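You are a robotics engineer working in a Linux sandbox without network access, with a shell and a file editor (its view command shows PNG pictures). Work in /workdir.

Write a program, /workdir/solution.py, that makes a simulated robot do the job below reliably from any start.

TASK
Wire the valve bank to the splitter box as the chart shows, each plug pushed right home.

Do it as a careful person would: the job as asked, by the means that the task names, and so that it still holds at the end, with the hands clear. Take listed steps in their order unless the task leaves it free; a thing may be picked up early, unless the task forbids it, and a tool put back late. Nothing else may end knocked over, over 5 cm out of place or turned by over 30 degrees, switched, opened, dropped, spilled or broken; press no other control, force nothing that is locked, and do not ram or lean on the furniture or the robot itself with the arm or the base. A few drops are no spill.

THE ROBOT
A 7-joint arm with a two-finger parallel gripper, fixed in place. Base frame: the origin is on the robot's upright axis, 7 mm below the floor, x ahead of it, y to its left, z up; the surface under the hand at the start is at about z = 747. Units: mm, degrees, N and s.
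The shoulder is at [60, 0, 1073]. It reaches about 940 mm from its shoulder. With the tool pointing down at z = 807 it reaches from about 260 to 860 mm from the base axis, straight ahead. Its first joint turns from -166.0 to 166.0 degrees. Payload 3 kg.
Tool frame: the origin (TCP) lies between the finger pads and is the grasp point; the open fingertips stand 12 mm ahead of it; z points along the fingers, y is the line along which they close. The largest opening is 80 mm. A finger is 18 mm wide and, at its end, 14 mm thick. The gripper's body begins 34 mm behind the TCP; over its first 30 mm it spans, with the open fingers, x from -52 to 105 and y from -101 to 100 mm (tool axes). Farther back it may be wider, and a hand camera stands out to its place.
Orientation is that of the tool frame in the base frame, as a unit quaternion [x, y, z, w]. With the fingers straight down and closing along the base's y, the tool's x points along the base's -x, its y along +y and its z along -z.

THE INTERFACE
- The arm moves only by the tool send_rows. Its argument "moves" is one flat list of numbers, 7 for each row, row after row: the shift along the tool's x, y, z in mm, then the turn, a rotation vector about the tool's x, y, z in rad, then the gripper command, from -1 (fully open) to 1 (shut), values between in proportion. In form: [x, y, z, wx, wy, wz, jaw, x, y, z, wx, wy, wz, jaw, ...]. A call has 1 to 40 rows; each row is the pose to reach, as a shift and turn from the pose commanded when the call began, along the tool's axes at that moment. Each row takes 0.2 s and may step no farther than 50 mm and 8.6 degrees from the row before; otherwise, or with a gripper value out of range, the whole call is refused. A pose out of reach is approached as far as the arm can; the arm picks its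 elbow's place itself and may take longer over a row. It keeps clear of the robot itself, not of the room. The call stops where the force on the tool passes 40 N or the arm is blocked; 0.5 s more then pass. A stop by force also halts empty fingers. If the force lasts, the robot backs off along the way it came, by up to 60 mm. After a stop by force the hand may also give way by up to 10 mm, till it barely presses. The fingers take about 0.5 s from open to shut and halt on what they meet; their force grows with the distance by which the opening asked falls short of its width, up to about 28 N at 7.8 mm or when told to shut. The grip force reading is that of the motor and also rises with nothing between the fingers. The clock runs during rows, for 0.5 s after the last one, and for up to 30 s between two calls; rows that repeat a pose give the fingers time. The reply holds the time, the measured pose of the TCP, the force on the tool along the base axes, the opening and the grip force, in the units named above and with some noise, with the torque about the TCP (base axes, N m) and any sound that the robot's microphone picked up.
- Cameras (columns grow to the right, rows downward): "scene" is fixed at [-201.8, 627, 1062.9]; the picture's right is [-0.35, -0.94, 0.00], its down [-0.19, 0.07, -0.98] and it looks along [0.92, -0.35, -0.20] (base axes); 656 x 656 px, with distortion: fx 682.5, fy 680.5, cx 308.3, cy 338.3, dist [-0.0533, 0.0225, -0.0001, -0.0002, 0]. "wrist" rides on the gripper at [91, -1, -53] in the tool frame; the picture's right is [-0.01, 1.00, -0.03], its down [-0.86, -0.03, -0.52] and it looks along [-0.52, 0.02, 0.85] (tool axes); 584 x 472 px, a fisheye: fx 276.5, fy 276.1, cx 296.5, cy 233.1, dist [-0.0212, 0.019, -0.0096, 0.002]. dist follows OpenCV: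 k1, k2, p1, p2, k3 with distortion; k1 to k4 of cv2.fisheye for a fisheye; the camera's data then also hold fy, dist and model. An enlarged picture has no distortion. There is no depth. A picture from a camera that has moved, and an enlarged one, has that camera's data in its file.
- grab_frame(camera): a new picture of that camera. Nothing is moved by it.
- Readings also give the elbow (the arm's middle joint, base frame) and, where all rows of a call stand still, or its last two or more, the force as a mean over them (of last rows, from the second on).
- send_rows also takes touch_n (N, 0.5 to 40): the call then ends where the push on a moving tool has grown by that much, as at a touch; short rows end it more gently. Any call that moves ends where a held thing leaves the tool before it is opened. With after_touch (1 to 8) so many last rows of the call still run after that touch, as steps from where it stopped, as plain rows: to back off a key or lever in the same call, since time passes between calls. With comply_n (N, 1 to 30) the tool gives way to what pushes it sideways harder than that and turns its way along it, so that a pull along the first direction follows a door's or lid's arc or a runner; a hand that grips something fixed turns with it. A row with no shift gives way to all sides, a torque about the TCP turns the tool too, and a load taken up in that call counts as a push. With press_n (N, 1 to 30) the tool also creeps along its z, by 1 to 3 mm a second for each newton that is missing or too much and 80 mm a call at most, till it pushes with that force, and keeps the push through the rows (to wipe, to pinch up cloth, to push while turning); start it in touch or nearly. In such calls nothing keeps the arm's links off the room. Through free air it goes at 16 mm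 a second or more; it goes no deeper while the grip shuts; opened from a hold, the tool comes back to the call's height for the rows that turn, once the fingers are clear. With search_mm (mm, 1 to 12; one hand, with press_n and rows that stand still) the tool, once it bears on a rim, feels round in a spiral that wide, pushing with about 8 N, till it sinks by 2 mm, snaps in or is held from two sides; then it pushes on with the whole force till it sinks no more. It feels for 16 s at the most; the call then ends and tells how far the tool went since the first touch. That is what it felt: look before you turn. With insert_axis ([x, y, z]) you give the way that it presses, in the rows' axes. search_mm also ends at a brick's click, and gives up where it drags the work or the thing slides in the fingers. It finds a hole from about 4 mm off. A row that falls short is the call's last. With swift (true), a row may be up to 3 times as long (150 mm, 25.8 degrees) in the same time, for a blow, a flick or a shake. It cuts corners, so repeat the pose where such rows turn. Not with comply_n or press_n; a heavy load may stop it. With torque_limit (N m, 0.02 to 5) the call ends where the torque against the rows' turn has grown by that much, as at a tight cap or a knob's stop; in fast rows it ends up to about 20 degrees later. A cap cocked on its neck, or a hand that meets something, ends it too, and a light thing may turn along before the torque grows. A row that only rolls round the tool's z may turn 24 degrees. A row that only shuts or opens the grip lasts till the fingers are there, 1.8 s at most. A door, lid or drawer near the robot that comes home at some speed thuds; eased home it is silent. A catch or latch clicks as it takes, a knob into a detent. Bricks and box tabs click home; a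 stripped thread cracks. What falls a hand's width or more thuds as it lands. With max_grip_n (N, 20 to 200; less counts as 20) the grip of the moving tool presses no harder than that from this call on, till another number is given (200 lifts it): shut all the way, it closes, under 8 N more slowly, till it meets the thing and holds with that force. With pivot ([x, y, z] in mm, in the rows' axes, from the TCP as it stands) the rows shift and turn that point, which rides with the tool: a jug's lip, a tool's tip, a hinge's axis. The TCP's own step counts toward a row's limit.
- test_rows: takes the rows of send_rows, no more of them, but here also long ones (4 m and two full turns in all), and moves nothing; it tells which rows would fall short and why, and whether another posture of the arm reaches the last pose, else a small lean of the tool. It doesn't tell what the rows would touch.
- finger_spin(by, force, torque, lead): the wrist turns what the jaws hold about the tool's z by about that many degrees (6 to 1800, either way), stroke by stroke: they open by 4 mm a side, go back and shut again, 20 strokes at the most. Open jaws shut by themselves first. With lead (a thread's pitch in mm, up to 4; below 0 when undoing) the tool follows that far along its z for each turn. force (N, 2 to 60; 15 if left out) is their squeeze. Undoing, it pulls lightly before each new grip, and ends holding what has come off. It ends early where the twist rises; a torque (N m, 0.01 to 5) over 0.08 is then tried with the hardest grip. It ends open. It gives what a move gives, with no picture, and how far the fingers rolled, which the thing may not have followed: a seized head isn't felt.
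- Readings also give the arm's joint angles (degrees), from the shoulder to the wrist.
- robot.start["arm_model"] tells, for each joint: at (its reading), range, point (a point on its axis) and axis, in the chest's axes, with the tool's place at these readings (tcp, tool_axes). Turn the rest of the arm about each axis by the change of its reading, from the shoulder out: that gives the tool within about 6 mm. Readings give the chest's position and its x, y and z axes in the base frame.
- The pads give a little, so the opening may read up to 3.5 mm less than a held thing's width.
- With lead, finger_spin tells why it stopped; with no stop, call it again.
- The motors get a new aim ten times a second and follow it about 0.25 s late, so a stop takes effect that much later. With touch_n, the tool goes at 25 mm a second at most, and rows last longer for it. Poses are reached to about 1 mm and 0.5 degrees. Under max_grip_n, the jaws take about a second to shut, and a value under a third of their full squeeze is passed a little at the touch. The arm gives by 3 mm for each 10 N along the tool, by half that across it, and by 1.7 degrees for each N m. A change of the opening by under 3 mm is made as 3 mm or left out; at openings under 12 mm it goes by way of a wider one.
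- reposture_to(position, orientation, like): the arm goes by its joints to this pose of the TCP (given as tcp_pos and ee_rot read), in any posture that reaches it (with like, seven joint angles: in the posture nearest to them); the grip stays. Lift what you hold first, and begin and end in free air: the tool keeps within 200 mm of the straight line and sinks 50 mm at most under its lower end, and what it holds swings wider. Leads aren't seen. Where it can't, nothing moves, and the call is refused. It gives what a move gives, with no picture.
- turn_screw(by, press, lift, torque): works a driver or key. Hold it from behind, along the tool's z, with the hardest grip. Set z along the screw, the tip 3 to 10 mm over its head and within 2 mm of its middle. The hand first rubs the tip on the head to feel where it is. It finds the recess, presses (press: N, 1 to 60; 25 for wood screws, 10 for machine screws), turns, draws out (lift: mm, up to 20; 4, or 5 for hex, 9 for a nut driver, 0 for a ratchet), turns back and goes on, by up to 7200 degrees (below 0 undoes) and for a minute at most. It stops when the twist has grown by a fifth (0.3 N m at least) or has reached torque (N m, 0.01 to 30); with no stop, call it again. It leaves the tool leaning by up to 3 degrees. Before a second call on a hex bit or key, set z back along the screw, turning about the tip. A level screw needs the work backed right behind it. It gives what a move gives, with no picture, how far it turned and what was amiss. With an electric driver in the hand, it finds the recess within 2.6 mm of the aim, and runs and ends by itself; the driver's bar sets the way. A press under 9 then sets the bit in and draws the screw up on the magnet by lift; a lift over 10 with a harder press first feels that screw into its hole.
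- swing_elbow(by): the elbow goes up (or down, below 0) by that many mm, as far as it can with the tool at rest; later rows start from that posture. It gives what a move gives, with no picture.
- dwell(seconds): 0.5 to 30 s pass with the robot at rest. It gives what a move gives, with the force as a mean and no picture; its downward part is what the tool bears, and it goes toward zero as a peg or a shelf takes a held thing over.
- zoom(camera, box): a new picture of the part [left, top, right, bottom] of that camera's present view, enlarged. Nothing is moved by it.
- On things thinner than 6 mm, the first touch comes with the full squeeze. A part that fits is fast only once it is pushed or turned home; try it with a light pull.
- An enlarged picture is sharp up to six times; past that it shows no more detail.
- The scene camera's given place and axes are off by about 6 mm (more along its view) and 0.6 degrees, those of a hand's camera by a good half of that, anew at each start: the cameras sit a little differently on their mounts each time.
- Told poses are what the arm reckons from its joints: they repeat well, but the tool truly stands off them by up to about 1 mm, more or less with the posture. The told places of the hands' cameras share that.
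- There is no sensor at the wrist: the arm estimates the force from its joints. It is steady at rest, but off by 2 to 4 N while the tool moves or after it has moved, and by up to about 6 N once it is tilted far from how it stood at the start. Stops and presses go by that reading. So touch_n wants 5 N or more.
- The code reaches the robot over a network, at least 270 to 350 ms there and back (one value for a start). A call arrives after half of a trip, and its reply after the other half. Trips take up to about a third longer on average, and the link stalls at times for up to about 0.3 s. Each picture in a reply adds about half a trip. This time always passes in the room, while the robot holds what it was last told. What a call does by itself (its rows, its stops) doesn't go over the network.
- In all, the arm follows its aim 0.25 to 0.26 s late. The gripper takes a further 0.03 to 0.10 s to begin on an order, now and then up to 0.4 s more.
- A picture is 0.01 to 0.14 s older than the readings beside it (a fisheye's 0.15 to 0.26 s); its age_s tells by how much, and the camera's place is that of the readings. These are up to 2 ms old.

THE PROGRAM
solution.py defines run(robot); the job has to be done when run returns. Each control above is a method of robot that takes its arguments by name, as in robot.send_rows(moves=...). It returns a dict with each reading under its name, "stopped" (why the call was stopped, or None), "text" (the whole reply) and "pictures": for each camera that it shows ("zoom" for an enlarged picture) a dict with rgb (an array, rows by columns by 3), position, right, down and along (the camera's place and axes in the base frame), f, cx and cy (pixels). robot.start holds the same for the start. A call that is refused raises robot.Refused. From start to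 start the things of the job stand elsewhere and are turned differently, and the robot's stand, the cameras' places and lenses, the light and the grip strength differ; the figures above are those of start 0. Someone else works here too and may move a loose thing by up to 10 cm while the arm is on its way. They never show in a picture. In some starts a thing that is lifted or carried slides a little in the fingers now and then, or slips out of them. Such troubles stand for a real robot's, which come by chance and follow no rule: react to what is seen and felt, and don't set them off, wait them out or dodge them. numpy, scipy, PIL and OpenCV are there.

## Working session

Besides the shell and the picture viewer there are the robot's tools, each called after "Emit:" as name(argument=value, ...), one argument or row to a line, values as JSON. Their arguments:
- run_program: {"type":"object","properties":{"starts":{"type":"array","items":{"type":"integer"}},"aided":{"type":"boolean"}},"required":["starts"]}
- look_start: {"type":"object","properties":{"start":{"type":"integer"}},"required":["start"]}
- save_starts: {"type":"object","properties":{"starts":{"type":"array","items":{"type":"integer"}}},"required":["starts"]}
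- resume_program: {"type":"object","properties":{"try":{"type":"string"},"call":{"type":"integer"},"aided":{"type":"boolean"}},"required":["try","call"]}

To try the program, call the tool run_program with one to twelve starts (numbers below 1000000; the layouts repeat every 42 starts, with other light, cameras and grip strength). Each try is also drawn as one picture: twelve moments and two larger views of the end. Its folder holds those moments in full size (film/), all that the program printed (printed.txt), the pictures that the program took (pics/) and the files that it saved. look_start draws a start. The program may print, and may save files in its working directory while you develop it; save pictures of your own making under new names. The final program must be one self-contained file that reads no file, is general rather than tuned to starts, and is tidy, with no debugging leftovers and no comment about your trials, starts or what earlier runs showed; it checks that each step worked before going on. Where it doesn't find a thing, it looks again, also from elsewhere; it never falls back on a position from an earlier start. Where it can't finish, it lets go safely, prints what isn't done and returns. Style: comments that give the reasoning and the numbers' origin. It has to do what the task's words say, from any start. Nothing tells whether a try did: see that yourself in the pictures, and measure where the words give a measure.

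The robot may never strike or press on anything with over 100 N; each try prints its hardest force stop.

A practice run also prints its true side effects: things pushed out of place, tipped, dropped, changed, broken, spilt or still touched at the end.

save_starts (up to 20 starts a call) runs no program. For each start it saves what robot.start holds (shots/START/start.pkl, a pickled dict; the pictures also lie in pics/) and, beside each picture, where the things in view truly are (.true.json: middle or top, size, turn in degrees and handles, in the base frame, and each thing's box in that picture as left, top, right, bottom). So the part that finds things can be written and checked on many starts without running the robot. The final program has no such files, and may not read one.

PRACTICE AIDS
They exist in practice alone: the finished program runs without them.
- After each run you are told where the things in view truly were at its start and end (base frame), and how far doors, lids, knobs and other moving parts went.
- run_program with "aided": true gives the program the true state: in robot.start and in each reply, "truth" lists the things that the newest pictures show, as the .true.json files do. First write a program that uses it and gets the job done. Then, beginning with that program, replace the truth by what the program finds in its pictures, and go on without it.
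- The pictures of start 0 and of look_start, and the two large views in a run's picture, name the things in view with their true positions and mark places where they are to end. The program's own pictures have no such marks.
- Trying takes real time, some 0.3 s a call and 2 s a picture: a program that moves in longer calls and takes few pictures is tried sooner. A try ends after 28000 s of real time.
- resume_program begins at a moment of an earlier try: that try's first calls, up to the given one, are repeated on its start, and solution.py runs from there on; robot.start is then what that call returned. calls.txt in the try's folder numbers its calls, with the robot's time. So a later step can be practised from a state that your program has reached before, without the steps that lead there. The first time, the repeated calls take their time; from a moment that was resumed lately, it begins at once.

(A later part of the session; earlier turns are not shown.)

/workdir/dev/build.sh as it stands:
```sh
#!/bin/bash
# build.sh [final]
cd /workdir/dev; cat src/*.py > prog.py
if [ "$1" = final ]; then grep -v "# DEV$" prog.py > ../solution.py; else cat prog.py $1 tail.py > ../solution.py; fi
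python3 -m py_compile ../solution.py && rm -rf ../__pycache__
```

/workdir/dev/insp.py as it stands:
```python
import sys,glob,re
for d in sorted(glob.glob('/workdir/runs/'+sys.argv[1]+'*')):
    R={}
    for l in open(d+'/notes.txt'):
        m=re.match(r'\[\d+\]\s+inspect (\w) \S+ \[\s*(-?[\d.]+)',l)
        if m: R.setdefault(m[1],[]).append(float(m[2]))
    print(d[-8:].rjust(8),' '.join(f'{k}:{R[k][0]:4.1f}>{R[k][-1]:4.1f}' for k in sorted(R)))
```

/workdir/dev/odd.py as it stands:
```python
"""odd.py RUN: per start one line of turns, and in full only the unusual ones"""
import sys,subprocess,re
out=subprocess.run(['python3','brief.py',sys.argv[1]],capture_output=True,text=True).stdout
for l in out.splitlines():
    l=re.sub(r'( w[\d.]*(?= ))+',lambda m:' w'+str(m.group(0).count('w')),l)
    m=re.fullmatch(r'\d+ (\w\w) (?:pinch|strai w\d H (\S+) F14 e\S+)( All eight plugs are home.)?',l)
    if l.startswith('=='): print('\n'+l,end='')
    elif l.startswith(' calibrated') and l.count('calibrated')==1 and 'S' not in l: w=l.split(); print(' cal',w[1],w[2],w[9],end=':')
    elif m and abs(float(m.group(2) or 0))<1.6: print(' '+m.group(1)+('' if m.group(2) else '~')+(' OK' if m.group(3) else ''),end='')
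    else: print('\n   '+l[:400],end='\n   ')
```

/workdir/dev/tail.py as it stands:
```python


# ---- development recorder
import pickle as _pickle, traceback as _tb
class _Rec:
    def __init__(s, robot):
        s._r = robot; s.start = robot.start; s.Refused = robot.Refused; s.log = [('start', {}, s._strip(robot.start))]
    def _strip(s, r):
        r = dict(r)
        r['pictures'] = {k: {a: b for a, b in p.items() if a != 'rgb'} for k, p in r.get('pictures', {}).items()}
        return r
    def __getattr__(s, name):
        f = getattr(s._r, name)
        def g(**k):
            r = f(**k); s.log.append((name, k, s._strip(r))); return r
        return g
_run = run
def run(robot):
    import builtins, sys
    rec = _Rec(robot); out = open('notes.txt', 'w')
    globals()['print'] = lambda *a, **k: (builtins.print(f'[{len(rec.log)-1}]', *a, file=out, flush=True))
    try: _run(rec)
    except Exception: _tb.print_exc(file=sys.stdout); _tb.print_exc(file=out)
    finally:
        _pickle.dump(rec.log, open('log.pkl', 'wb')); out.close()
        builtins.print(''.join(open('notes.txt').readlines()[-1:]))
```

```bash
cd /workdir/dev; cat src/c_view.py src/d_bench.py
```

```text
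# ---------------------------------------------------------------------------------------- pictures

class View:
    """A picture with its camera's model and pose."""

    def __init__(self, picture):
        self.rgb = np.asarray(picture["rgb"], np.float32)
        self.told = pose(picture["position"])
        axes = np.array([picture["right"], picture["down"], picture["along"]], float).T
        self.told[:3, :3] = Rotation.from_matrix(axes).as_matrix()
        self.camera = self.told
        self.focal = np.array([picture["f"], picture.get("fy", picture["f"])], float)
        self.centre = np.array([picture["cx"], picture["cy"]], float)
        self.fisheye = picture.get("model") == "fisheye"
        k = picture.get("dist", np.zeros(5))
        self.radial = [k[3], k[2], k[1], k[0], 1] if self.fisheye else [k[4], k[1], k[0], 1]

    def place(self, board, mount):
        """Refer the camera to the board frame; `mount` is its error, a shift and a turn."""
        error = pose(mount[:3])
        error[:3, :3] = Rotation.from_rotvec(mount[3:], degrees=True).as_matrix()
        self.camera = inv(board) @ self.told @ error
        return self

    @property
    def position(self):
        return self.camera[:3, 3]

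    def project(self, points):
        local = apply(inv(self.camera), points)
        aside, ahead = np.hypot(local[..., :1], local[..., 1:2]) + 1e-9, local[..., 2:]
        radius = np.arctan2(aside, ahead) if self.fisheye else aside / np.maximum(ahead, 1e-3)
        radius = np.minimum(radius, 1.6)        # far outside the picture the polynomial folds back
        radius = radius * np.polyval(self.radial, radius ** 2)
        return local[..., :2] * (radius / aside) * self.focal + self.centre

    def rays(self, pixels):
        xy = (np.asarray(pixels, float) - self.centre) / self.focal
        radius = distorted = norm(xy, axis=-1, keepdims=True) + 1e-9
        for _ in range(5):
            radius = distorted / np.polyval(self.radial, radius ** 2)
        angle = radius if self.fisheye else np.arctan(radius)
        local = np.concatenate([xy / distorted * np.sin(angle), np.cos(angle)], -1)
        return local @ self.camera[:3, :3].T

    def sample(self, image, points, order=1):
        """The values of a one-channel image where the points show; 0 outside the picture."""
        pixels = self.project(points)
        return ndimage.map_coordinates(image, [pixels[..., 1], pixels[..., 0]], order=order,
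                                       output=np.float32)

    def sample_rgb(self, points):
        return np.stack([self.sample(self.rgb[..., k], points) for k in range(3)], -1)

    @property
    def grey(self):
        return self.rgb.mean(-1)


def colour_masks(rgb):
    """A mask for each lead colour."""
    hue, saturation, value = cv2.split(cv2.cvtColor(rgb / np.float32(255), cv2.COLOR_RGB2HSV))
    hue = (hue + 30) % 360 - 30
    # The beige board has yellow's hue, but a saturation under 0.25; near black, hue is only noise.
    vivid = (saturation > 0.38) & (saturation * value > 0.08)
    spans = ((-25, 22), (30, 70), (90, 170), (200, 255))
    # Mixes of R, G and B that are about 0 on board and table. Blur spreads them evenly, so the true
    # border lies where they have fallen to half.
    mixes = np.float32([(1, -1.07, 0), (0, 1, -1.15), (-1, 1, 0), (-0.9, 0, 1)])
    masks = {}
    for colour, (low, high), mix in zip(COLOURS, spans, mixes):
        strength = rgb @ mix * ((hue > low) & (hue < high))
        strongest = ndimage.maximum_filter(strength * vivid, 5)
        masks[colour] = (strongest > 15) & (strength > 0.45 * strongest)
    return masks


def colour_codes(masks):
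    """The masks as one image: 1 to 4 in the order of COLOURS, 0 for none."""
    return sum((k + 1) * masks[colour] for k, colour in enumerate(COLOURS)).astype(np.uint8)


def peak(profile):
    """Index of the maximum, refined by a parabola through its neighbours."""
    i = int(np.clip(np.argmax(profile), 1, len(profile) - 2))
    a, b, c = profile[i - 1:i + 2]
    return i + np.clip(0.5 * (a - c) / min(a - 2 * b + c, -1e-9), -1, 1)


# --------------------------------------------------------------------------------- board and chart

def guess_board(view):
    """A rough board pose from the scene camera: the leads are a strip about 580 mm long in which
    thin lines of all four colours run side by side, some 95 mm in front of the board's middle."""
    spots = []
    for mask in colour_masks(view.rgb).values():
        patches = ndimage.maximum_filter(ndimage.minimum_filter(mask, 11), 15)
        rays = view.rays(np.argwhere(mask & ~patches)[:, ::-1])
        rays = rays[rays[:, 2] < -0.1]
        spots.append(view.position + rays * (TABLE_Z + 5 - view.position[2]) / rays[:, 2:])
    xs, ys = np.arange(-800, 801, 20), np.arange(300, 901, 20)
    guesses = []
    for yaw in range(-180, 180, 3):
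        score = 0
        for points in spots:
            x, y, _ = apply(pose(heading=-yaw), points).T
            cells = (np.histogram2d(x, y, [xs, ys])[0] > 0).astype(float)
            near = sum(ndimage.maximum_filter1d(cells, size, axis=1) for size in (3, 5, 7))
            score = score + np.sqrt(np.abs(ndimage.uniform_filter1d(near, 29, 0, mode="constant")))
        i, j = np.unravel_index(score.argmax(), score.shape)
        origin = (xs[i] + 10, ys[j] + 10 + 95, TABLE_Z)
        guesses.append((score[i, j], pose(heading=yaw) @ pose(origin)))
    return max(guesses, key=lambda guess: guess[0])[1]


def label_candidates(view, middle, half_x, half_y):
    """Middles of the bright, printed, label-sized rectangles in a level patch round `middle`.
    The light is unknown, so every grey level is tried as the threshold."""
    plane = middle + grid(np.arange(-half_x, half_x, 0.5), np.arange(-half_y, half_y, 0.5), [0])
    grey = view.sample(view.grey, plane, order=3)
    hits = []
    for level in range(60, 250, 8):
        bright = (grey > level).astype(np.uint8)
        for outline in cv2.findContours(bright, cv2.RETR_LIST, cv2.CHAIN_APPROX_SIMPLE)[0]:
            (j, i), size, _ = cv2.minAreaRect(outline)
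            if min(size) < 40 or max(size) > 74 or cv2.contourArea(outline, oriented=True) > 0:
                continue                        # not 20 to 37 mm across, or a hole
            inner = bright[max(int(i) - 18, 0):int(i) + 18, max(int(j) - 18, 0):int(j) + 18]
            if cv2.contourArea(cv2.convexHull(outline)) > 0.87 * np.prod(size) and inner.mean() < 0.85:
                hits.append(plane[0, 0] + (i / 2, j / 2, 0))
    hits, labels = np.array(hits), []
    while len(hits):
        same = norm(hits - hits[0], axis=1) < 8
        labels.append(np.median(hits[same], 0))
        hits = hits[~same]
    return np.reshape(labels, (-1, 3))


def label_rows(points):
    """Every four of the points that are evenly spaced on a line from left to right."""
    rows = []
    for first, last in itertools.permutations(points, 2):
        step = (last - first) / 3
        if 38 < norm(step) < 72 and abs(step[1]) < step[0]:
            miss = norm(points - np.linspace(first, last, 4)[:, None], axis=2)
            if miss.min(1).max() < 5:
                rows.append(points[miss.argmin(1)])
    return rows


def row_spacing(row):
    return norm(row[3] - row[0]) / 3


def row_pose(row):
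    """The middle and the direction of the best line through four labels."""
    x, y, _ = np.array([-3, -1, 1, 3]) @ row
    return pose(row.mean(0), np.degrees(np.arctan2(y, x)))


def find_labels(view):
    """The valves' and the splitter's row of labels, told apart by their spacing; else None."""
    pairs = []
    for valves, splitter in itertools.permutations(label_rows(label_candidates(view, (0, 0, 72), 420, 200)), 2):
        miss = norm(apply(inv(row_pose(valves)), splitter.mean(0)) - np.diff(BLOCK_PLACES, axis=0))
        if 0.72 < row_spacing(splitter) / row_spacing(valves) < 0.85 and miss < 150:
            pairs.append((miss, valves, splitter))
    return min(pairs, key=lambda pair: pair[0])[1:] if pairs else None


def label_middle(view, label, scale):
    """The middle of the label expected at this pose, from its four edges; None if it isn't clear."""
    place = label[:3, 3]
    near = [point for point in label_candidates(view, place, 30, 30) if norm(point - place) < 10]
    too_slanted = (view.position - place)[2] < 0.55 * norm(view.position - place)
    if too_slanted or not near:
        return None
    label, offsets, grey = shifted(label, near[0] - place), np.arange(-3, 3.01, 0.1), view.grey
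    for axis, size in enumerate(LABEL_SIZE):
        strip = grid(size * scale / 2 + offsets, np.arange(-11, 11.1, 0.5), [0])
        edges = []
        for heading in (90 * axis, 90 * axis + 180):
            profile = view.sample(grey, apply(label @ pose(heading=heading), strip)).mean(1)
            fall = -ndimage.gaussian_filter1d(profile, 5, order=1, mode="nearest")
            edges.append(offsets[0] + 0.1 * peak(fall))
        if abs(sum(edges)) > 2.5:
            return None
        label = shifted(label, label[:3, axis] * (edges[0] - edges[1]) / 2)
    return label[:3, 3]


def chart_votes(view):
    """Below the chart's rows of terminals, 1234 and ABCD, eight coloured lines run down, one from
    each. Every scan line that crosses two full sets of colours gives a vote for their order."""
    plane = apply(pose((0, 280, 120), roll=-30), grid(np.arange(-380, 380), [0], np.arange(-120, 230)))
    codes = colour_codes(colour_masks(view.sample_rgb(plane)))
    votes = Counter()
    for slant in range(-15, 16, 3):
        for line in ndimage.rotate(codes, slant, order=0).T:
            runs = [COLOURS[code - 1] for code, run in itertools.groupby(line.tolist())
                    if code and 2 <= len(list(run)) <= 25]
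            if len(runs) == 8 and set(runs[:4]) == set(runs[4:]) == set(COLOURS):
                votes[tuple(runs)] += 1
    return votes


def side_of(port):
    """-1 for the valves' ports, 1 for the splitter's."""
    return 2 * (port // 4) - 1


class Bench:
    """The board, the two blocks that stand loose on it, and the wrist camera's calibration."""

    # Hand poses (position, heading, pitch) that see the labels from many sides. Turning the hand
    # tells the camera's offset from the board's place; leaning it does the same for their heights.
    LOOKS = (((-100, -60, 158), 30, 0), ((-150, -20, 158), 90, 0), ((-200, -50, 135), 165, -25),
             ((-290, -100, 118), 180, 0), ((110, -60, 158), 150, 0), ((160, -70, 190), 90, 20),
             ((210, -60, 138), 20, 0), ((140, -30, 140), 60, -10))

    def __init__(self, robot, arm):
        self.robot, self.arm = robot, arm
        self.mount, self.scale = np.zeros(6), 1.0
        self.gains = {"wrist": 1.0, "zoom": 1.0}
        self.blocks = [pose(place) for place in BLOCK_PLACES]
        self.seated = set()     # ports
        if not any(self.calibrate(*self.find_board()) for _ in range(3)):
            raise Setback("the labels were not seen well enough to measure the board")

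    def over_port(self, port, y, z):
        block, index = divmod(port, 4)
        return self.blocks[block] @ pose(np.array([(index - 1.5) * PORT_SPACING[block], y, z]) * self.scale)

    def label(self, port):
        return self.over_port(port, LABEL_Y, LABEL_Z[port // 4])

    def seat(self, port):
        """The pose of a plug that is home: its nose in the socket, its collar on the face."""
        return self.over_port(port, SOCKET_Y - COLLAR_END, SOCKET_Z) @ pose(heading=90)

    def block_points(self):
        """Points at most 7 mm apart on the blocks' ends, fronts and tops."""
        faces = []
        for block, boxes in zip(self.blocks, BLOCK_BOXES):
            for box in boxes * self.scale:
                points = apply(block, grid(*(np.linspace(a, b, int((b - a) / 7) + 2) for a, b in box.T)))
                faces += [face.reshape(-1, 3) for face in (points[[0, -1]], points[:, 0], points[:, :, -1])]
        return np.concatenate(faces)

    def free_range(self, eye, rays):
        """How far each ray gets before a block, a seated plug or the hand is in the way."""
        solids = [(block, boxes * self.scale) for block, boxes in zip(self.blocks, BLOCK_BOXES)]
        solids += [(self.seat(port), PLUG_BOXES * self.scale) for port in self.seated]
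        solids.append((self.arm.hand, np.r_[HAND_BOXES[:3], finger_boxes(self.arm.opening)]))
        return np.min([ray_range(apply(inv(frame), eye), rays @ frame[:3, :3], boxes) for frame, boxes in solids], 0)

    def view(self, reply, camera):
        view = View(reply["pictures"][camera]).place(self.arm.board, self.mount)
        view.rgb = view.rgb * np.float32(self.gains[camera])
        return view

    def look(self):
        view = self.view(self.robot.grab_frame(camera="wrist"), "wrist")
        self.last_view, self.last_hand = view, self.arm.measured()
        return view

    def zoom(self, point, half):
        """An enlarged picture of the square that reaches `half` pixels around the point."""
        before = self.last_view.place(self.arm.board, self.mount)
        moved = inv(self.arm.board) @ self.last_hand @ inv(self.arm.hand)
        limit = np.array(before.rgb.shape[1::-1]) - half
        x, y = (int(value) for value in np.clip(before.project(apply(moved, point)), half, limit))
        box = [x - half, y - half, x + half, y + half]
        return self.view(self.robot.zoom(camera="wrist", box=box), "zoom")

    def find_board(self):
        """Look where the scene camera shows the leads, and failing that all along the table."""
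        first = guess_board(View(self.robot.start["pictures"]["scene"]))
        guesses = [first @ pose(shift) for shift in ((0, 0, 0), (60, 30, -30), (-60, 30, -30))]
        guesses += [pose(SHOULDER * (1, 0, 0), azimuth - 90) @ pose((0, 670, TABLE_Z))
                    for azimuth in range(90, -91, -15)]
        for self.arm.board in guesses:
            self.arm.travel(pose((0, -100, 238), 90))
            view = self.look()
            rows = find_labels(view)
            if rows:
                return view, rows
        raise Setback("the valve bank and the splitter box were not found")

    def block_under(self, row):
        return at_height(row_pose(row) @ pose((0, -LABEL_Y * self.scale, 0)), 0)

    def calibrate(self, overview, rows):
        """Fit the board's pose, the parts' scale and the camera's mount to sightings of the labels;
        true if enough of these agree."""
        sightings = [(overview, port, pixel) for port, pixel in enumerate(overview.project(np.concatenate(rows)))]
        change = self.block_under(rows[0]) @ inv(self.blocks[0])
        self.arm.board, self.blocks[1] = self.arm.board @ change, inv(change) @ self.block_under(rows[1])
        self.adjust(sightings)
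        for position, heading, pitch in self.LOOKS:
            self.arm.travel(pose(position, heading, pitch))
            view = self.look()
            for port in range(8):
                middle = label_middle(view, self.label(port), self.scale)
                if middle is not None:
                    sightings.append((view, port, view.project(middle)))
            misses = self.adjust(sightings)
        print("calibrated", len(misses), np.sum(misses < 1), self.mount.round(2), round(self.scale, 3), self.blocks[1][:2, 3].round(1), angles(self.blocks[1])[0].round(2))  # DEV
        self.balance("wrist", [sighting[:2] for sighting in sightings])
        close = self.zoom(self.label(5)[:3, 3], 150)
        self.balance("zoom", [(close, port) for port in range(4, 8)])
        return np.sum(misses < 1.0) >= 20

    def adjust(self, sightings):
        """Bundle adjustment; returns by how many pixels it misses each sighting."""
        def residuals(x):
            self.arm.board, self.scale, self.mount = pose(x[:3], x[3]), x[4], x[5:11]
            self.blocks[1] = pose(BLOCK_PLACES[1]) @ pose((x[11], x[12], 0), x[13])
            for view in {sighting[0] for sighting in sightings}:
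                view.place(self.arm.board, self.mount)
            places = [self.label(port)[:3, 3] for port in range(8)]
            misses = [view.project(places[port]) - pixel for view, port, pixel in sightings]
            # Edges are good to half a pixel, and the mount is said to be good to 3 mm and 0.35
            # degrees. The splitter is in its place unless many sightings say otherwise.
            return np.r_[np.ravel(misses) / 0.5, x[5:] / (3, 3, 3, 0.35, 0.35, 0.35, 0.3, 0.3, 0.1)]

        start = np.r_[self.arm.board[:3, 3], angles(self.arm.board)[0], self.scale, self.mount,
                      (self.blocks[1][:3, 3] - BLOCK_PLACES[1])[:2], angles(self.blocks[1])[0]]
        best = least_squares(residuals, start, loss="soft_l1", x_scale="jac").x
        return norm(residuals(best)[:-9].reshape(-1, 2), axis=1) * 0.5

    def locate(self, block):
        """Measure anew where a block stands, as it creeps under each push and may be moved by
        someone. Returns the view, which also shows the plugs in it."""
        ports = range(4 * block, 4 * block + 4)
        for viewpoint in ((0, -30, 115), (0, -90, 230), (0, -20, 135), (0, -140, 260), (0, -40, 150)):
            self.arm.travel(self.blocks[block] @ pose(viewpoint, 90), WIDE_OPEN)
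            view = self.look()
            middle = apply(self.blocks[block], np.array([0, LABEL_Y, LABEL_Z[block]]) * self.scale)
            for row in label_rows(label_candidates(view, middle, 230, 150)):
                if abs(row_spacing(row) - PORT_SPACING[block] * self.scale) < 2:
                    self.blocks[block] = self.block_under(row)
                    row = [label_middle(view, self.label(port), self.scale) for port in ports]
                    if viewpoint[2] < 200 and all(point is not None for point in row):
                        self.blocks[block] = self.block_under(np.array(row))
                        print("  block", block, (self.blocks[block][:3, 3] - BLOCK_PLACES[block])[:2].round(1), angles(self.blocks[block])[0].round(2))  # DEV
                        return view
        raise Setback(f"the {('valve bank', 'splitter box')[block]} was not seen clearly")

    def balance(self, camera, labels):
        """White balance on the black-on-white labels, leaving out pixels that are clipped."""
        patch = grid(np.arange(-11, 11, 0.5), np.arange(-12, 12, 0.5), [0])
        rgb = np.concatenate([view.sample_rgb(apply(self.label(port), patch)).reshape(-1, 3)
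                              for view, port in labels])
        rgb = rgb[(rgb.max(1) < 240) & (rgb.min(1) > 70)]
        if len(rgb) > 50:
            self.gains[camera] = self.gains[camera] * np.median(rgb.mean(1, keepdims=True) / rgb, 0)

    def read_chart(self):
        """The colour that the chart shows for each of PORTS."""
        votes = Counter()
        for x, y, pitch in ((0, -80, 38), (-90, -60, 42), (90, -60, 42), (0, -160, 45), (0, 0, 35)):
            self.arm.travel(pose((x, y, 240), 90, pitch))
            votes += chart_votes(self.look())
            votes += chart_votes(self.zoom((0, 280, 140), 190))
            for order, count in votes.most_common(1):
                if count >= 8 and count > 0.8 * sum(votes.values()):
                    return order
        raise Setback("the chart could not be read")
```

```bash
cd /workdir/dev; cat src/e_leads.py src/f_plan.py; cat ed.py; cat /tmp/t1.py
```

```text
# ----------------------------------------------------------------------------------- finding plugs

def rings(*sections):
    """Corners of octagons round the plug's axis, each given as (x, half width across the flats)."""
    turn = np.radians(np.arange(22.5, 360, 45))
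    return np.concatenate([np.c_[np.full(8, x), np.cos(turn), np.sin(turn)] * (1, r, r)
                           for x, half in sections for r in [half / np.cos(turn[0])]])


PLUG_PARTS = {"cable": rings((-32, 2.8), (-20.7, 2.8)),
              "boot": rings((-20.7, 2.9), (-10.4, 4.4)),
              "body": rings((-10.4, 5.8), (-9, 7.5), (10.3, 7.5)),
              "collar": rings((10.6, 7.5), (22, 7.5)),
              "nose": rings((22, 4.1), (31, 4.1), (PLUG_TIP, 3.2))}
Plug = namedtuple("Plug", "colour pose")


def plug_outline(view, frame, scale):
    """Points on the plug, in its own frame, that the view shows on the border of its coloured
    part, and those on the border of its black nose."""
    corners = {name: points * scale for name, points in PLUG_PARTS.items()}
    hulls, depth = {}, {}
    for name, points in corners.items():
        pixels = view.project(apply(frame, points)).astype(np.float32)
        order = cv2.convexHull(pixels, returnPoints=False).ravel()
        hulls[name], corners[name] = pixels[order], points[order]
        depth[name] = norm(apply(frame, points.mean(0)) - view.position)

    def border(name, covers):
        loop = corners[name]
        points = np.concatenate([np.linspace(a, b, int(norm(b - a) / 1.5) + 1, endpoint=False)
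                                 for a, b in zip(loop, np.roll(loop, -1, 0))])
        pixels = view.project(apply(frame, points)).tolist()
        return points[[all(cv2.pointPolygonTest(hulls[cover], pixel, False) < 0 for cover in covers)
                       for pixel in pixels]]

    def collar_before(name):
        return ["collar"] if depth["collar"] < depth[name] else []

    return (np.r_[border("body", ["boot", "cable"] + collar_before("body")), border("boot", ["body", "cable"])],
            border("nose", collar_before("nose")))


class Sight:
    """A view sorted into the leads' colours and black, with the distances to their borders."""

    def __init__(self, view):
        self.view = view
        self.masks = colour_masks(view.rgb)
        value = view.rgb.max(-1)
        self.masks["black"] = (value < 0.45 * np.percentile(value, 70)) & ~np.any(list(self.masks.values()), 0)
        self.borders = {}

    def border(self, colour):
        """By how many pixels each pixel lies outside the colour's area; below 0 inside it."""
        if colour not in self.borders:
            mask = self.masks[colour].astype(np.uint8)
            inner, outer = (cv2.distanceTransform(m, cv2.DIST_L2, 5) for m in (mask, 1 - mask))
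            self.borders[colour] = ndimage.gaussian_filter(np.clip(outer - inner, -99, 99) + mask - 0.5, 0.7)
        return self.borders[colour]

    def outside(self, colour, points):
        """The same for points in space, in mm."""
        # Sampling gives 0 beyond the picture, which the offset turns into "far outside".
        pixels = self.view.sample(self.border(colour) - 99, points) + 99
        return pixels * norm(points - self.view.position, axis=-1) / self.view.focal[0]


def fit_plug(sights, colour, guess, scale, leeway=(5, 5, 5, 20, 10), nose=True):
    """Slide the plug's model from `guess` till its outline lies on the borders in the pictures.
    `leeway` says how far x, y, z, heading and pitch are likely to be off. Returns the pose, and the
    share of the coloured outline that then fits."""
    frame, x = guess, np.zeros(5)
    for tolerance in (4.0, 1.5, 0.7, 0.4):
        outlines = [(sight, kind, points) for sight in sights
                    for kind, points in zip((colour, "black")[:1 + nose], plug_outline(sight.view, frame, scale))]

        def misses(x):
            trial = guess @ pose(x[:3], *x[3:])
            return [sight.outside(kind, apply(trial, points)) for sight, kind, points in outlines]

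        def residuals(x):
            miss = np.concatenate(misses(x))
            # The cost of a miss levels off, so that a lead lying across the plug does no harm.
            return np.r_[miss / np.hypot(miss, tolerance), x / leeway * 0.4 / tolerance]

        # Differences of 0.02 mm or degrees: finer ones drown in the pictures' single precision.
        def slopes(x):
            return np.transpose([residuals(x + step) - residuals(x - step) for step in np.eye(5) / 100]) * 50

        x = least_squares(residuals, x, slopes, x_scale=leeway, max_nfev=12).x
        frame = guess @ pose(x[:3], *x[3:])
    coloured = [miss for miss, outline in zip(misses(x), outlines) if outline[1] == colour]
    return frame, np.mean(np.abs(np.concatenate(coloured)) < 1.2)


def point_plug(sights, colour, middle, scale):
    """The likeliest pose of a plug whose body is near `middle`: colour on the body and the boot,
    none beside them or on the collar, black on the nose."""
    on = np.r_[grid([-7, 0, 7], [-5, 0, 5], [0]).reshape(-1, 3), grid([-24, -20, -16, -13], [0], [0])]
    off = np.r_[grid([-7, 0, 7], [-11, 11], [0]), grid([-19, -16], [-8, 8], [0]),
                grid([17, 20], [-3, 3], [0])].reshape(-1, 3)
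    frames = np.array([pose(middle, heading, pitch) @ pose((along, 0, 0)) for heading in range(0, 360, 8)
                       for pitch in (0, -20, 20, -40, -60) for along in (0, 3)])
    score = -0.5 * np.abs(frames[:, 2, 0])      # level is likeliest
    for kind, points, sign in ((colour, on, -2), (colour, off, 2), ("black", grid([27, 30], [0], [0]), -1)):
        placed = np.einsum("fij,pj->fpi", frames[:, :3, :3], points * scale) + frames[:, None, :3, 3]
        score += sign * np.mean([np.clip(sight.outside(kind, placed), -1.5, 1.5) for sight in sights], (0, 2))
    return frames[score.argmax()]


def floor_height(points):
    """The board is 800 x 320 mm; 3 mm are added for the doubt about its edge."""
    return np.where((np.abs(points[..., :2]) < (403, 163)).all(-1), 0.0, -BOARD_THICKNESS)


def settled(frame, scale):
    """A plug that seems to lie flat, within the errors of the fit, is taken to do so exactly."""
    heading, pitch, _ = angles(frame)
    resting = floor_height(frame[:3, 3]) + PLUG_WIDTH * scale / 2
    if abs(frame[2, 3] - resting) < 1.8 and -4.5 < pitch < 2.5:     # its shadow makes the nose look low
        return at_height(pose(frame[:3, 3], heading), resting)
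    return pose(frame[:3, 3], heading, pitch)


class Survey:
    """The leads around one spot of the board, from three pictures.

    A 2 mm cell of space holds a lead if all pictures that see it show that lead's colour there.
    Where such cells make a thick lump, there is a plug."""

    def __init__(self, bench, x, y=-90.0):
        self.bench, self.spot, self.sights, self.ranges = bench, (x, y), [], []
        # The camera trails the fingers by 91 mm, so these three stand round the spot.
        for dx, dy in ((-65, 65), (0, -50), (65, 65)):
            bench.arm.travel(pose((x + dx, y + dy, 130), 90), WIDE_OPEN)
            self.sights.append(Sight(bench.look()))
            self.ranges.append(self.free_range(self.sights[-1].view))
        cells = grid(x + np.arange(-170, 170, 2), np.arange(y - 130, min(y + 190, 130), 2), np.arange(-12, 72, 2))
        self.plugs, self.cables = [], {}
        for colour, filled in self.carve(cells).items():
            plugs = self.find_plugs(colour, cells, filled)
            self.plugs += plugs
            self.cables[colour] = self.cable_points(colour, plugs)

    def free_range(self, view):
        """For each pixel, how far it sees before something solid is in the way."""
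        height, width = view.rgb.shape[:2]
        rays = view.rays(grid(np.arange(height // 2), np.arange(width // 2))[..., ::-1] * 2 + 0.5)
        reach = self.bench.free_range(view.position, rays)
        reach[rays @ view.camera[:3, 2] < np.cos(np.radians(60))] = 0      # the lens's dark rim
        return cv2.resize(reach, (width, height), interpolation=cv2.INTER_NEAREST)

    def seen(self, points):
        return [sight.view.sample(reach, points, order=0) > norm(points - sight.view.position, axis=-1)
                for sight, reach in zip(self.sights, self.ranges)]

    def carve(self, cells):
        seen = np.array(self.seen(cells))
        codes = seen * np.array([sight.view.sample(colour_codes(sight.masks), cells, order=0)
                                 for sight in self.sights], np.uint8)
        solid = ~np.any(seen & (codes == 0), 0)
        # In one picture another lead may be in front.
        return {colour: solid & (np.sum(codes == k + 1, 0) >= 2) for k, colour in enumerate(COLOURS)}

    def find_plugs(self, colour, cells, filled):
        # A plug's body fills a 14 mm cube, a cable less than a third of it.
        density = ndimage.uniform_filter(filled.astype(np.float32), 7, mode="constant")
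        plugs, scale = [], self.bench.scale
        lumps, density = cells[density > 0.42], density[density > 0.42]
        while len(lumps):
            same = norm(lumps - lumps[density.argmax()], axis=1) < 18
            middle = np.average(lumps[same], 0, density[same] ** 6)
            sights = [sight for sight, sees in zip(self.sights, self.seen(middle[None])) if sees]
            if len(sights) >= 2:
                frame, share = fit_plug(sights, colour, point_plug(sights, colour, middle, scale), scale)
                if share > 0.55 and all(norm((frame - plug.pose)[:3, 3]) > 12 for plug in plugs):
                    plugs.append(Plug(colour, settled(frame, scale)))
                    same |= norm((lumps - frame[:3, 3]) * (1, 1, 0.5), axis=1) < 22
            lumps, density = lumps[~same], density[~same]
        return plugs

    def cable_points(self, colour, plugs):
        """Points along the cable's core. Each pixel of its middle line is followed down to the
        height at which the other pictures show that line too, in doubt the lowest."""
        heights, points = np.arange(-8.0, 72), []
        for sight in self.sights:
            border = sight.border(colour)
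            core = (border < -1) & (border < ndimage.minimum_filter(border, 3) + 0.25)
            rays, eye = sight.view.rays(np.argwhere(core)[::2, ::-1]), sight.view.position
            rays = rays[rays[:, 2] < -0.6, None]
            trials = eye + rays * (heights[:, None] - eye[2]) / rays[..., 2:]
            seen = np.array(self.seen(trials))
            outside = seen * np.array([other.outside(colour, trials) for other in self.sights])
            cost = np.maximum(outside, -1.5).sum(0) + 0.02 * np.abs(heights - CABLE_RADIUS)
            cost[(outside.max(0) > 0) | (seen.sum(0) < np.where(heights < 10, 2, 3))] = np.inf
            points.append(trials[np.arange(len(trials)), cost.argmin(1)][np.isfinite(cost.min(1))])
        points = np.concatenate(points)
        for plug in plugs:
            body = np.array([[(-21, -12, -25), (22, 12, 25)]])
            points = points[box_distance(apply(inv(plug.pose), points), body) > 0]
        # Chance matches stand alone.
        return points[KDTree(points).query_ball_point(points, 4.0, return_length=True) >= 6]


# ---------------------------------------------------------------------------------- planning grips

# `kind` is "straight" for a grip to plug in with, "pinch" for one that only serves to move the
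# plug, "rake" for shut fingers set down behind it.
Grip = namedtuple("Grip", "cost kind hand opening")


def plug_points(frame, scale):
    """Points all over a plug's surface."""
    sections = [(x, np.interp(x, (-21, -10.6, -10.5, 22, 22.1), (3, 4.4, 7.5, 7.5, 4.2)))
                for x in np.arange(-20.5, PLUG_TIP + 0.1, 2.5)]
    return apply(frame, rings(*sections) * scale)


def clearance(hand, boxes, points):
    return box_distance(apply(inv(hand), points), boxes).min(initial=99.0)


class Planner:
    """Ways to take hold of one plug among the blocks and the other leads."""

    def __init__(self, survey, plug, port, failed):
        self.bench, self.arm, self.scale = survey.bench, survey.bench.arm, survey.bench.scale
        self.plug, self.port, self.failed = plug, port, failed
        self.middle = plug.pose[:3, 3]
        self.in_socket = norm(self.middle - self.bench.seat(port)[:3, 3]) < 9
        nothing = [np.empty((0, 3))]
        solid = np.concatenate([self.bench.block_points()] + [plug_points(self.bench.seat(other), self.scale)
                                                              for other in self.bench.seated])
        # The hand comes straight down, so the space under whatever juts out is barred too.
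        self.fixed = np.concatenate([solid[solid[:, 2] >= drop] - (0, 0, drop) for drop in (0, 15, 30, 45)])
        self.plugs = np.concatenate(nothing + [plug_points(other.pose, self.scale)
                                               for other in survey.plugs if other is not plug])
        self.cables = np.concatenate([survey.cables[colour] for colour in COLOURS if colour != plug.colour])
        self.own_cable = survey.cables[plug.colour]
        self.own = np.r_[plug_points(plug.pose, self.scale), self.own_cable]

    def has_room(self, hand, opening):
        """Whether the arm reaches the pose, 2.5 mm clear of all that is fixed."""
        corners = apply(hand, np.concatenate([grid(*box.T).reshape(-1, 3) for box in HAND_BOXES]))
        near = self.fixed[norm(self.fixed - hand[:3, 3], axis=1) < 160]
        return (self.arm.reaches(hand) and corners[:, 2].min() > 5
                and clearance(hand, np.r_[HAND_BOXES, finger_boxes(opening)], near) > 2.5)

    def drawbacks(self, hand, opening):
        """A cost for the other leads in the hand's way, for grips that failed before, and for
        those that may flip the wrist."""
        fingers = finger_boxes(opening)[:3]
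        fingers[:, 0, 1] = -fingers[:, 1, 1]        # with the space that they sweep in closing
        plug_gap = clearance(hand, np.r_[fingers, HAND_BOXES], self.plugs)
        near = self.cables[norm(self.cables - hand[:3, 3], axis=1) < 70]
        cable_gap = clearance(hand, fingers, near) - CABLE_RADIUS
        # The hand's body may bend an arching cable down a little.
        bend = CABLE_RADIUS - clearance(hand, HAND_BOXES, self.cables[::4])
        repeats = sum(norm((hand - old)[:3, 3]) < 7 and norm((hand - old)[:3, 0]) < 0.3 for old in self.failed)
        return (3 * max(1.5 - plug_gap, 0) ** 2 + 1.5 * max(0.5 - cable_gap, 0) ** 2 + 0.3 * max(bend, 0)
                + 12 * repeats + 0.5 * max(10 - self.arm.wrist_bend(hand), 0))

    def best(self, grips):
        """The cheapest of the grips that the hand can make, with its full cost; else None."""
        best, limit = None, 100
        for grip in sorted(grips, key=lambda grip: grip.cost):
            if grip.cost >= limit:
                break
            cost = grip.cost + self.drawbacks(grip.hand, grip.opening)
            if cost < limit and self.has_room(grip.hand, grip.opening):
                best, limit = grip._replace(cost=cost), cost
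        return best

    @staticmethod
    def hand_at(point, heading, pitch, depth):
        """The hand with its fingertips `depth` beyond the point, or as low as the floor allows."""
        hand = pose(point, heading, pitch) @ pose((0, 0, -depth))
        tips = apply(hand, grid([-9.5, 9.5], [-28, 28], [0]))
        return shifted(hand, (0, 0, max((floor_height(tips) + 0.8 - tips[..., 2]).max(), 0)))

    def straight(self):
        """Grips on the body with the tip pointing away from the camera. Leaning a little toward
        the tip gives the camera the best view of it; a shallow grip stays above flat cables."""
        heading, pitch, _ = angles(self.plug.pose)
        for along, lean, depth in itertools.product((0, -4, 4, 8), range(-20, 21, 5), (6, 3.5)):
            hand = self.hand_at(apply(self.plug.pose, (along, 0, 0)), heading, pitch + lean, depth)
            seat, held = self.bench.seat(self.port), inv(hand) @ self.plug.pose
            if self.has_room(seat @ inv(held), LET_GO):
                # The lead's drag may tip the plug up by some degrees in the fingers.
                spare_room = self.has_room(seat @ inv(held @ pose(pitch=6)), LET_GO)
                cost = 0.15 * abs(along) + 0.08 * abs(lean + 5) + 0.8 * (6 - depth) + 4 * (not spare_room)
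                yield Grip(cost, "straight", hand, PLUG_WIDTH * self.scale + 9)
                yield Grip(cost + 1.5, "straight", hand, PLUG_WIDTH * self.scale + 4.5)

    def spots(self):
        """Places along the lead, each with its direction there and a cost for its distance."""
        heading = angles(self.plug.pose)[0]
        for cost, along in ((0, 0), (1, -10), (1, 12), (2, 22), (2, -22), (4, 32)):
            yield cost, apply(self.plug.pose, (along * self.scale, 0, 0)), heading
        distance = norm(self.own_cable - self.middle, axis=1)
        left = self.own_cable[distance.argsort()[:np.sum(distance < 190)]]
        while len(left):
            near = norm(left - left[0], axis=1) < 15
            middle = left[near].mean(0)
            if norm(middle - left[0]) > 3:      # long enough to show a direction
                x, y, _ = middle - left[0]
                yield norm(middle - self.middle) / 6, middle, np.degrees(np.arctan2(-y, -x))
            left = left[~near]

    def pinches(self):
        """Grips anywhere on the plug or its cable, also askew or from the front."""
        tip = apply(self.plug.pose, (PLUG_TIP * self.scale, 0, 0))
        core = np.r_[apply(self.plug.pose, grid(np.arange(-28, 29), [0], [0]) * self.scale), self.own_cable]
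        between_pads = np.array([[(-9, -20, 0), (9, 20, 18)]])
        for (cost, point, heading), skew, flip, pitch, depth in itertools.product(
                self.spots(), range(-40, 41, 20), (0, 180), range(-45, 16, 15), (6, 2.5)):
            if norm(point - tip) < 0.4 * abs(skew):
                continue        # one finger would pass the tip and the other squeeze it out
            hand = self.hand_at(point, heading + skew + flip, pitch, depth)
            x, y, _ = np.abs(apply(inv(hand), self.own)).T
            opening = max(2 * y[(x < 10) & (y < 25)].max(initial=0) + 5, 12.5)
            bite = -clearance(hand, between_pads, core)
            if bite > 0.8:
                cost += 12 + 0.005 * skew ** 2 + flip / 90 + 0.06 * abs(pitch) + 0.8 * max(6 - bite, 0)
                yield Grip(cost, "pinch", hand, opening)

    def rakes(self):
        """Places for the shut fingertips behind the plug or its cable. Leaning far out over the
        front, the hand gets them right up to a block's foot."""
        for (cost, point, _), behind, height, heading, pitch in itertools.product(
                itertools.islice(self.spots(), 11), (21, 14, 7), (0, 4), range(0, 360, 15), (-48, -35, -20, 0, 15)):
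            hand = shifted(self.hand_at(point + (0, behind, 0), heading, pitch, 7), (0, 0, height))
            if self.arm.reaches(hand) and height < point[2] - floor_height(point):
                overlap = max(-clearance(hand, finger_boxes(0), self.own[::3]), 0)
                yield Grip(26 + cost + 0.5 * height + 0.04 * abs(pitch) + 3 * overlap, "rake", hand, 0.0)

    def grip(self):
        """The best grip of any kind, or None."""
        if self.in_socket:
            return self.best(self.straight())
        found = []
        for grips, enough in ((self.straight, 13), (self.pinches, 26), (self.rakes, 0)):
            found += filter(None, [self.best(grips())])
            if any(grip.cost < enough for grip in found):
                break
        return min(found, key=lambda grip: grip.cost, default=None)

    def burden(self):
        """0 to 1: how near the plug another lead lies on top of this one."""
        if not len(self.cables):
            return 0.0
        gap, nearest = KDTree(self.own[:, :2]).query(self.cables[:, :2])
        above = self.cables[(gap < 7) & (np.abs(self.cables[:, 2] - self.own[nearest, 2] - 8) < 5.5)]
        distance = np.sort(norm(above - self.middle, axis=1))
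        return max(1 - distance[3] / 130, 0) if len(distance) > 3 else 0.0

    def overhang(self):
        """How far the plug lies within the strip before the blocks that seated plugs jut out over."""
        front = min(self.bench.seat(port)[1, 3] for port in range(8)) - 25
        x, y, _ = plug_points(self.plug.pose, self.scale).T
        left, right = self.bench.seat(0)[0, 3] - 45, self.bench.seat(7)[0, 3] + 45
        return (y[(left < x) & (x < right)] - front).max(initial=0)

    def free_place(self, hand):
        """Where the hand, now holding the lead, should go to lay the plug down in the open."""
        side, held = side_of(self.port), inv(self.plug.pose) @ hand
        others = KDTree(np.r_[self.plugs, self.cables, self.fixed][:, :2])
        tail = apply(self.plug.pose, (-140, 0, 0))
        places = []
        for x, y, heading in itertools.product(range(40, 341, 20), range(-220, -50, 15), range(-15, 196, 15)):
            place = pose((side * x, y, PLUG_WIDTH * self.scale / 2 + 1), heading)
            room = others.query(apply(place, grid([-15, 0, 15, 30], [0], [0]))[:, :2])[0].min()
            on_edge = abs(y + 163) < 16
            # Once let go, the plug swings back in line with its stiff cable.
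            behind, aside, _ = apply(inv(place), tail)
            kink = abs(np.degrees(np.arctan2(aside, -behind)))
            # Drawing the plug outward would drag the lead's other end along.
            cost = (0.04 * norm(place[:3, 3] - self.middle) + 0.06 * max(x - side * self.middle[0], 0)
                    + 0.005 * kink ** 2 + 8 * on_edge - min(room, 32))
            if norm(place[:3, 3] - self.middle) > 20:
                places.append((cost, place))
        for _, place in sorted(places, key=lambda item: item[0]):
            target = place @ held
            target = self.hand_at(target[:3, 3], *angles(target)[:2], 0)
            regrips = [place @ pose((-6, 0, -6), turn) for turn in (-12, 12)]
            if (abs(self.arm.twist(target) - self.arm.twist(hand)) < 120 and self.arm.wrist_bend(place) > 10
                    and all(self.has_room(each, 30) for each in [target] + regrips)):
                return target
        return None


import glob
def sub(old,new,count=1):
    hits=[p for p in glob.glob('/workdir/dev/src/*.py') if old in open(p).read()]
    assert len(hits)==1 and open(hits[0]).read().count(old)==count,(hits,old)
    s=open(hits[0]).read(); open(hits[0],'w').write(s.replace(old,new))
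def between(start,end,new):
    hits=[p for p in glob.glob('/workdir/dev/src/*.py') if start in open(p).read()]
    assert len(hits)==1,(hits,start)
    s=open(hits[0]).read(); i=s.index(start); j=s.index(end,i+len(start)) if end else len(s)
    open(hits[0],'w').write(s[:i]+new+s[j:])
# test only: drop plugs on purpose
_sight, _n = Job.sight, [0]
def sight(self, port, held, doubt):
    _n[0] += 1
    if _n[0] in (2, 6, 9):
        _sight(self, port, held, doubt)
    if _n[0] in (2, 4, 6, 9, 12):
        print("INJECT drop"); self.arm.grip(30.0); self.arm.grip(0.0)
    return _sight(self, port, held, doubt)
Job.sight = sight
```

```bash
cd /workdir/dev; cp -r src src_v4; ./build.sh /tmp/t1.py; tail -5 ../solution.py
```

```text
    try: _run(rec)
    except Exception: _tb.print_exc(file=sys.stdout); _tb.print_exc(file=out)
    finally:
        _pickle.dump(rec.log, open('log.pkl', 'wb')); out.close()
        builtins.print(''.join(open('notes.txt').readlines()[-1:]))
```

Emit:
run_program(
  starts=[187,56],
  aided=true,
)

```text
start 187: the program ran to its end; ended at 1289 s after 659 calls; force stops 0; side effects: none; picture: runs/025_start187/film.png
truly, at the start (base frame, mm): yellow lead middle [544.0, 420.0, 748.0]; yellow plug middle [354.0, 605.0, 753.0], turned 13.0 degrees; yellow plug middle [776.0, 262.0, 753.0], turned -107.0 degrees; red lead middle [536.0, 408.0, 748.0]; red plug middle [325.0, 574.0, 753.0], turned 28.0 degrees; red plug middle [758.0, 240.0, 753.0], turned -127.0 degrees; green lead middle [537.0, 373.0, 748.0]; green plug middle [297.0, 547.0, 753.0], turned 53.0 degrees; green plug middle [769.0, 189.0, 753.0], turned -127.0 degrees; blue lead middle [493.0, 372.0, 748.0]; blue plug middle [272.0, 524.0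, 753.0], turned 20.0 degrees; blue plug middle [725.0, 201.0, 753.0], turned -138.0 degrees; wiring board middle [583.0, 468.0, 741.0], turned -37.0 degrees; splitter box middle [735.0, 403.0, 784.0], turned -37.0 degrees; valve bank middle [487.0, 590.0, 785.0], turned -37.0 degrees
truly, at the end (base frame, mm): yellow lead middle [530.0, 333.0, 764.0]; yellow plug middle [476.0, 522.0, 799.0], turned -38.0 degrees; yellow plug middle [757.0, 309.0, 799.0], turned -37.0 degrees; red lead middle [460.0, 388.0, 767.0]; red plug middle [373.0, 600.0, 799.0], turned -37.0 degrees; red plug middle [639.0, 399.0, 799.0], turned -36.0 degrees; green lead middle [537.0, 359.0, 764.0]; green plug middle [527.0, 483.0, 799.0], turned -38.0 degrees; green plug middle [678.0, 369.0, 800.0], turned -38.0 degrees; blue lead middle [509.0, 349.0, 765.0]; blue plug middle [425.0, 560.0, 799.0], turned -37.0 degrees; blue plug middle [718.0, 339.0, 799.0], turned -36.0 degrees; valve bank middle [489.0, 592.0, 785.0], turned -37.0 degrees; wiring board middle [585.0, 469.0, 741.0], turned -37.0 degrees; splitter box middle [737.0, 405.0, 784.0], turned -37.0 degrees; wiring chart middle [790.0, 666.0, 865.0], turned -37.0 degrees
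[659] All eight plugs are home.

start 56: the program ran to its end; ended at 1555 s after 804 calls; force stops 0; side effects: none; picture: runs/025_start56/film.png
truly, at the start (base frame, mm): yellow lead middle [565.0, 353.0, 754.0]; yellow plug middle [354.0, 559.0, 759.0], turned 46.0 degrees; yellow plug middle [776.0, 146.0, 759.0], turned -134.0 degrees; red lead middle [516.0, 353.0, 754.0]; red plug middle [306.0, 560.0, 759.0], turned 46.0 degrees; red plug middle [727.0, 147.0, 759.0], turned -134.0 degrees; green lead middle [521.0, 312.0, 754.0]; green plug middle [308.0, 509.0, 759.0], turned 44.0 degrees; green plug middle [718.0, 97.0, 759.0], turned -129.0 degrees; blue lead middle [473.0, 314.0, 754.0]; blue plug middle [260.0, 510.0, 759.0], turned 55.0 degrees; blue plug middle [677.0, 110.0, 759.0], turned -144.0 degrees; valve bank middle [504.0, 526.0, 789.0], turned -44.0 degrees; wiring board middle [584.0, 393.0, 747.0], turned -44.0 degrees
truly, at the end (base frame, mm): yellow lead middle [512.0, 281.0, 773.0]; yellow plug middle [486.0, 465.0, 802.0], turned -45.0 degrees; yellow plug middle [736.0, 219.0, 802.0], turned -45.0 degrees; red lead middle [462.0, 333.0, 770.0]; red plug middle [399.0, 550.0, 802.0], turned -45.0 degrees; red plug middle [636.0, 317.0, 802.0], turned -43.0 degrees; green lead middle [501.0, 315.0, 779.0]; green plug middle [530.0, 422.0, 802.0], turned -39.0 degrees; green plug middle [669.0, 285.0, 802.0], turned -46.0 degrees; blue lead middle [501.0, 311.0, 774.0]; blue plug middle [442.0, 507.0, 802.0], turned -44.0 degrees; blue plug middle [702.0, 252.0, 802.0], turned -46.0 degrees; valve bank middle [507.0, 529.0, 789.0], turned -44.0 degrees; wiring board middle [585.0, 395.0, 747.0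], turned -44.0 degrees; wiring chart middle [679.0, 681.0, 866.0], turned -44.0 degrees; splitter box middle [728.0, 312.0, 788.0], turned -44.0 degrees
[804] All eight plugs are home.
```

```bash
cd /workdir/dev; python3 odd.py 025; python3 insp.py 025; grep -n "port 4\|inspect 4\|HOME" ../runs/025_start56/notes.txt | cut -c1-150 | tail -40
```

```text
== 025_start187 cal 38 38 1.078: y3~
   44 y3 strai Setback: the fingers did not close on the plug alone
    b2
   95 y3 strai INJECT drop carry None 0.0 Setback: the lead slipped out or caught on something on the way
    y3~ g4 yD~ gB~
   201 rA strai INJECT drop carry None 0.0 Setback: the lead slipped out or caught on something on the way
   
   222 rA strai w6 H 1.7 F14 e5
   
   260 bC strai INJECT drop carry None 0.0 Setback: the lead slipped out or caught on something on the way
   
   283 bC pinch carry stopped in row 4: the held thing left the tool; the commanded pose is now the measured one 0.0 Setback: the lead slipped out or caught on something on the way
    bC~ bC gB
   393 y3 strai INJECT drop carry None 0.0 Setback: the lead slipped out or caught on something on the way
   
   416 y3 pinch Setback: no free place for the yellow plug for port 3
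    y3~ y3 r1~
   497 yD strai h1.0(0.6,-2.8,-5.9) w5 H 1.1 F14 e5
   
   539 r1 strai INJECT drop carry None 0.0 Setback: the lead slipped out or caught on something on the way
    r1~
   576 r1 strai w6 H 0.5 F14 e6 The blue plug for port 2 needs another push. The yellow plug for port 3 needs another push.
    b2 y3 OK
== 025_start56 cal 38 38 1.019: y3~ b2
   76 g4 strai INJECT drop carry None 0.0 Setback: the lead slipped out or caught on something on the way
    yD
   132 rA strai INJECT drop carry None 0.0 Setback: the lead slipped out or caught on something on the way
   
   153 g4 pinch Setback: no free place for the green plug for port 4
   
   166 rA pinch Setback: no free place for the red plug for port A
   
   179 rA pinch Setback: no free place for the red plug for port A
   
   192 rA pinch Setback: no free place for the red plug for port A
   
   205 rA pinch Setback: no free place for the red plug for port A
    rA~
   234 rA pinch Setback: no free place for the red plug for port A
    rA~ gB~
   279 g4 pinch Setback: no free place for the green plug for port 4
   
   292 g4 pinch Setback: no free place for the green plug for port 4
   
   305 g4 rake Setback: the green plug is no longer where it was
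   
   318 g4 rake
   
   331 g4 strai h1.0(2.8,3.2,7.0) h1.0(4.2,1.8,4.6) w7 H 1.0 F14 e3
   
   374 y3 strai INJECT drop carry None 0.0 Setback: the lead slipped out or caught on something on the way
    rA gB~ bC
   488 y3 pinch Setback: no free place for the yellow plug for port 3
   
   501 gB strai INJECT drop carry None 0.0 Setback: the lead slipped out or caught on something on the way
   
   524 y3 pinch Setback: no free place for the yellow plug for port 3
    gB~
   553 y3 pinch Setback: no free place for the yellow plug for port 3
    gB~ y3~
   599 gB strai h0.97(2.1,2.3,6.7) w6 H 1.4 F14 e0
   
   640 y3 strai h1.0(2.3,4.0,9.1) w7 H 0.9 F14 e2 i3:0.87,-0.5
   
   684 r1 strai INJECT drop carry None 0.0 Setback: the lead slipped out or caught on something on the way i3:0.77,-0.4
    r1~
   721 r1 strai w2 H 0.7 F14 e3 i3:0.77,-0.8 i3:0.77,-0.9 The yellow plug for port 3 needs another push. The green plug for port 4 needs another push.
    g4 y3 OKstart187 1:-0.6>-0.6 2:-0.5>-0.8 3:-1.0>-0.8 4:-0.2>-0.7 A:-0.4>-0.7 B:-0.2>-0.3 C:-0.3>-0.6 D:-0.5>-0.7
_start56 1:-0.7>-0.6 2:-0.7>-0.6 3:-0.5>-1.0 4:-0.3>-0.6 A:-0.2>-0.5 B:-0.1>-0.5 C:-0.2>-0.4 D:-0.2>-0.8
86:[153]   option green plug for port 4 [-118.  -59.   22.] [ 96. -38.] 0 22 ('pinch', np.float64(12.0), array([96., -0.]))
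87:[153] DO green plug for port 4 pinch
89:[155] Setback: no free place for the green plug for port 4
166:[279]   option green plug for port 4 [-136.  -48.   24.] [107. -44.] 0.28 30 ('pinch', np.float64(13.5), array([107.,  -0.]))
167:[279] DO green plug for port 4 pinch
169:[281] Setback: no free place for the green plug for port 4
176:[292]   option green plug for port 4 [-135.  -47.   24.] [103. -44.] 0.0 31 ('pinch', np.float64(14.0), array([103.,  -0.]))
177:[292] DO green plug for port 4 pinch
179:[294] Setback: no free place for the green plug for port 4
186:[305]   option green plug for port 4 [-129.  -44.   22.] [-179.    2.] 0.0 16 ('rake', np.float64(29.5), array([90., 15.]))
187:[305] DO green plug for port 4 rake
196:[318]   option green plug for port 4 [-131.  -45.   22.] [-177.    3.] 0.0 15 ('rake', np.float64(29.6), array([90., 15.]))
197:[318] DO green plug for port 4 rake
202:[331]   option green plug for port 4 [-131.  -78.   15.] [ 96. -27.] 0.36 5 ('straight', np.float64(2.1), array([96., -7.]))
203:[331] DO green plug for port 4 straight
230:[364]   HOME True 1.0 14 eased 3
233:[368]   inspect 4 1.0 [-0.3 -1.1]
247:[389]   inspect 4 1.0 [-0.9 -0.9]
275:[424]   HOME True 1.5 14 eased 3
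307:[476]   HOME True -0.2 14 eased 2
314:[482]   inspect 4 0.99 [-0.8  0.2]
322:[493]   inspect 4 1.0 [-0.9 -0. ]
339:[516]   inspect 4 1.0 [-0.8  0.2]
351:[529]   inspect 4 1.0 [-0.9  0.2]
368:[558]   inspect 4 1.0 [-0.8  0.3]
409:[628]   HOME True 1.4 14 eased 0
417:[634]   inspect 4 1.0 [-0.9  0.2]
446:[672]   HOME True 0.9 14 eased 2
450:[676]   inspect 4 1.0 [-0.7  0.1]
467:[697]   inspect 4 1.0 [-0.6  0.4]
498:[745]   HOME True 0.7 14 eased 3
508:[751]   inspect 4 1.0 [-0.9  0. ]
519:[755]   inspect 4 1.0 [-0.9  0. ]
520:[755] The green plug for port 4 needs another push.
522:[761]   option green plug for port 4 [-59. -25.  51.] [89.  0.] 0.0 57 ('straight', np.float64(0.0), array([89., -5.]))
523:[761] DO green plug for port 4 straight
533:[774]   HOME True -0.0 14 eased 3
537:[778]   inspect 4 1.0 [-0.5 -0. ]
552:[797]   HOME True -1.0 14 eased 1
562:[803]   inspect 4 1.0 [-0.6 -0.1]
```

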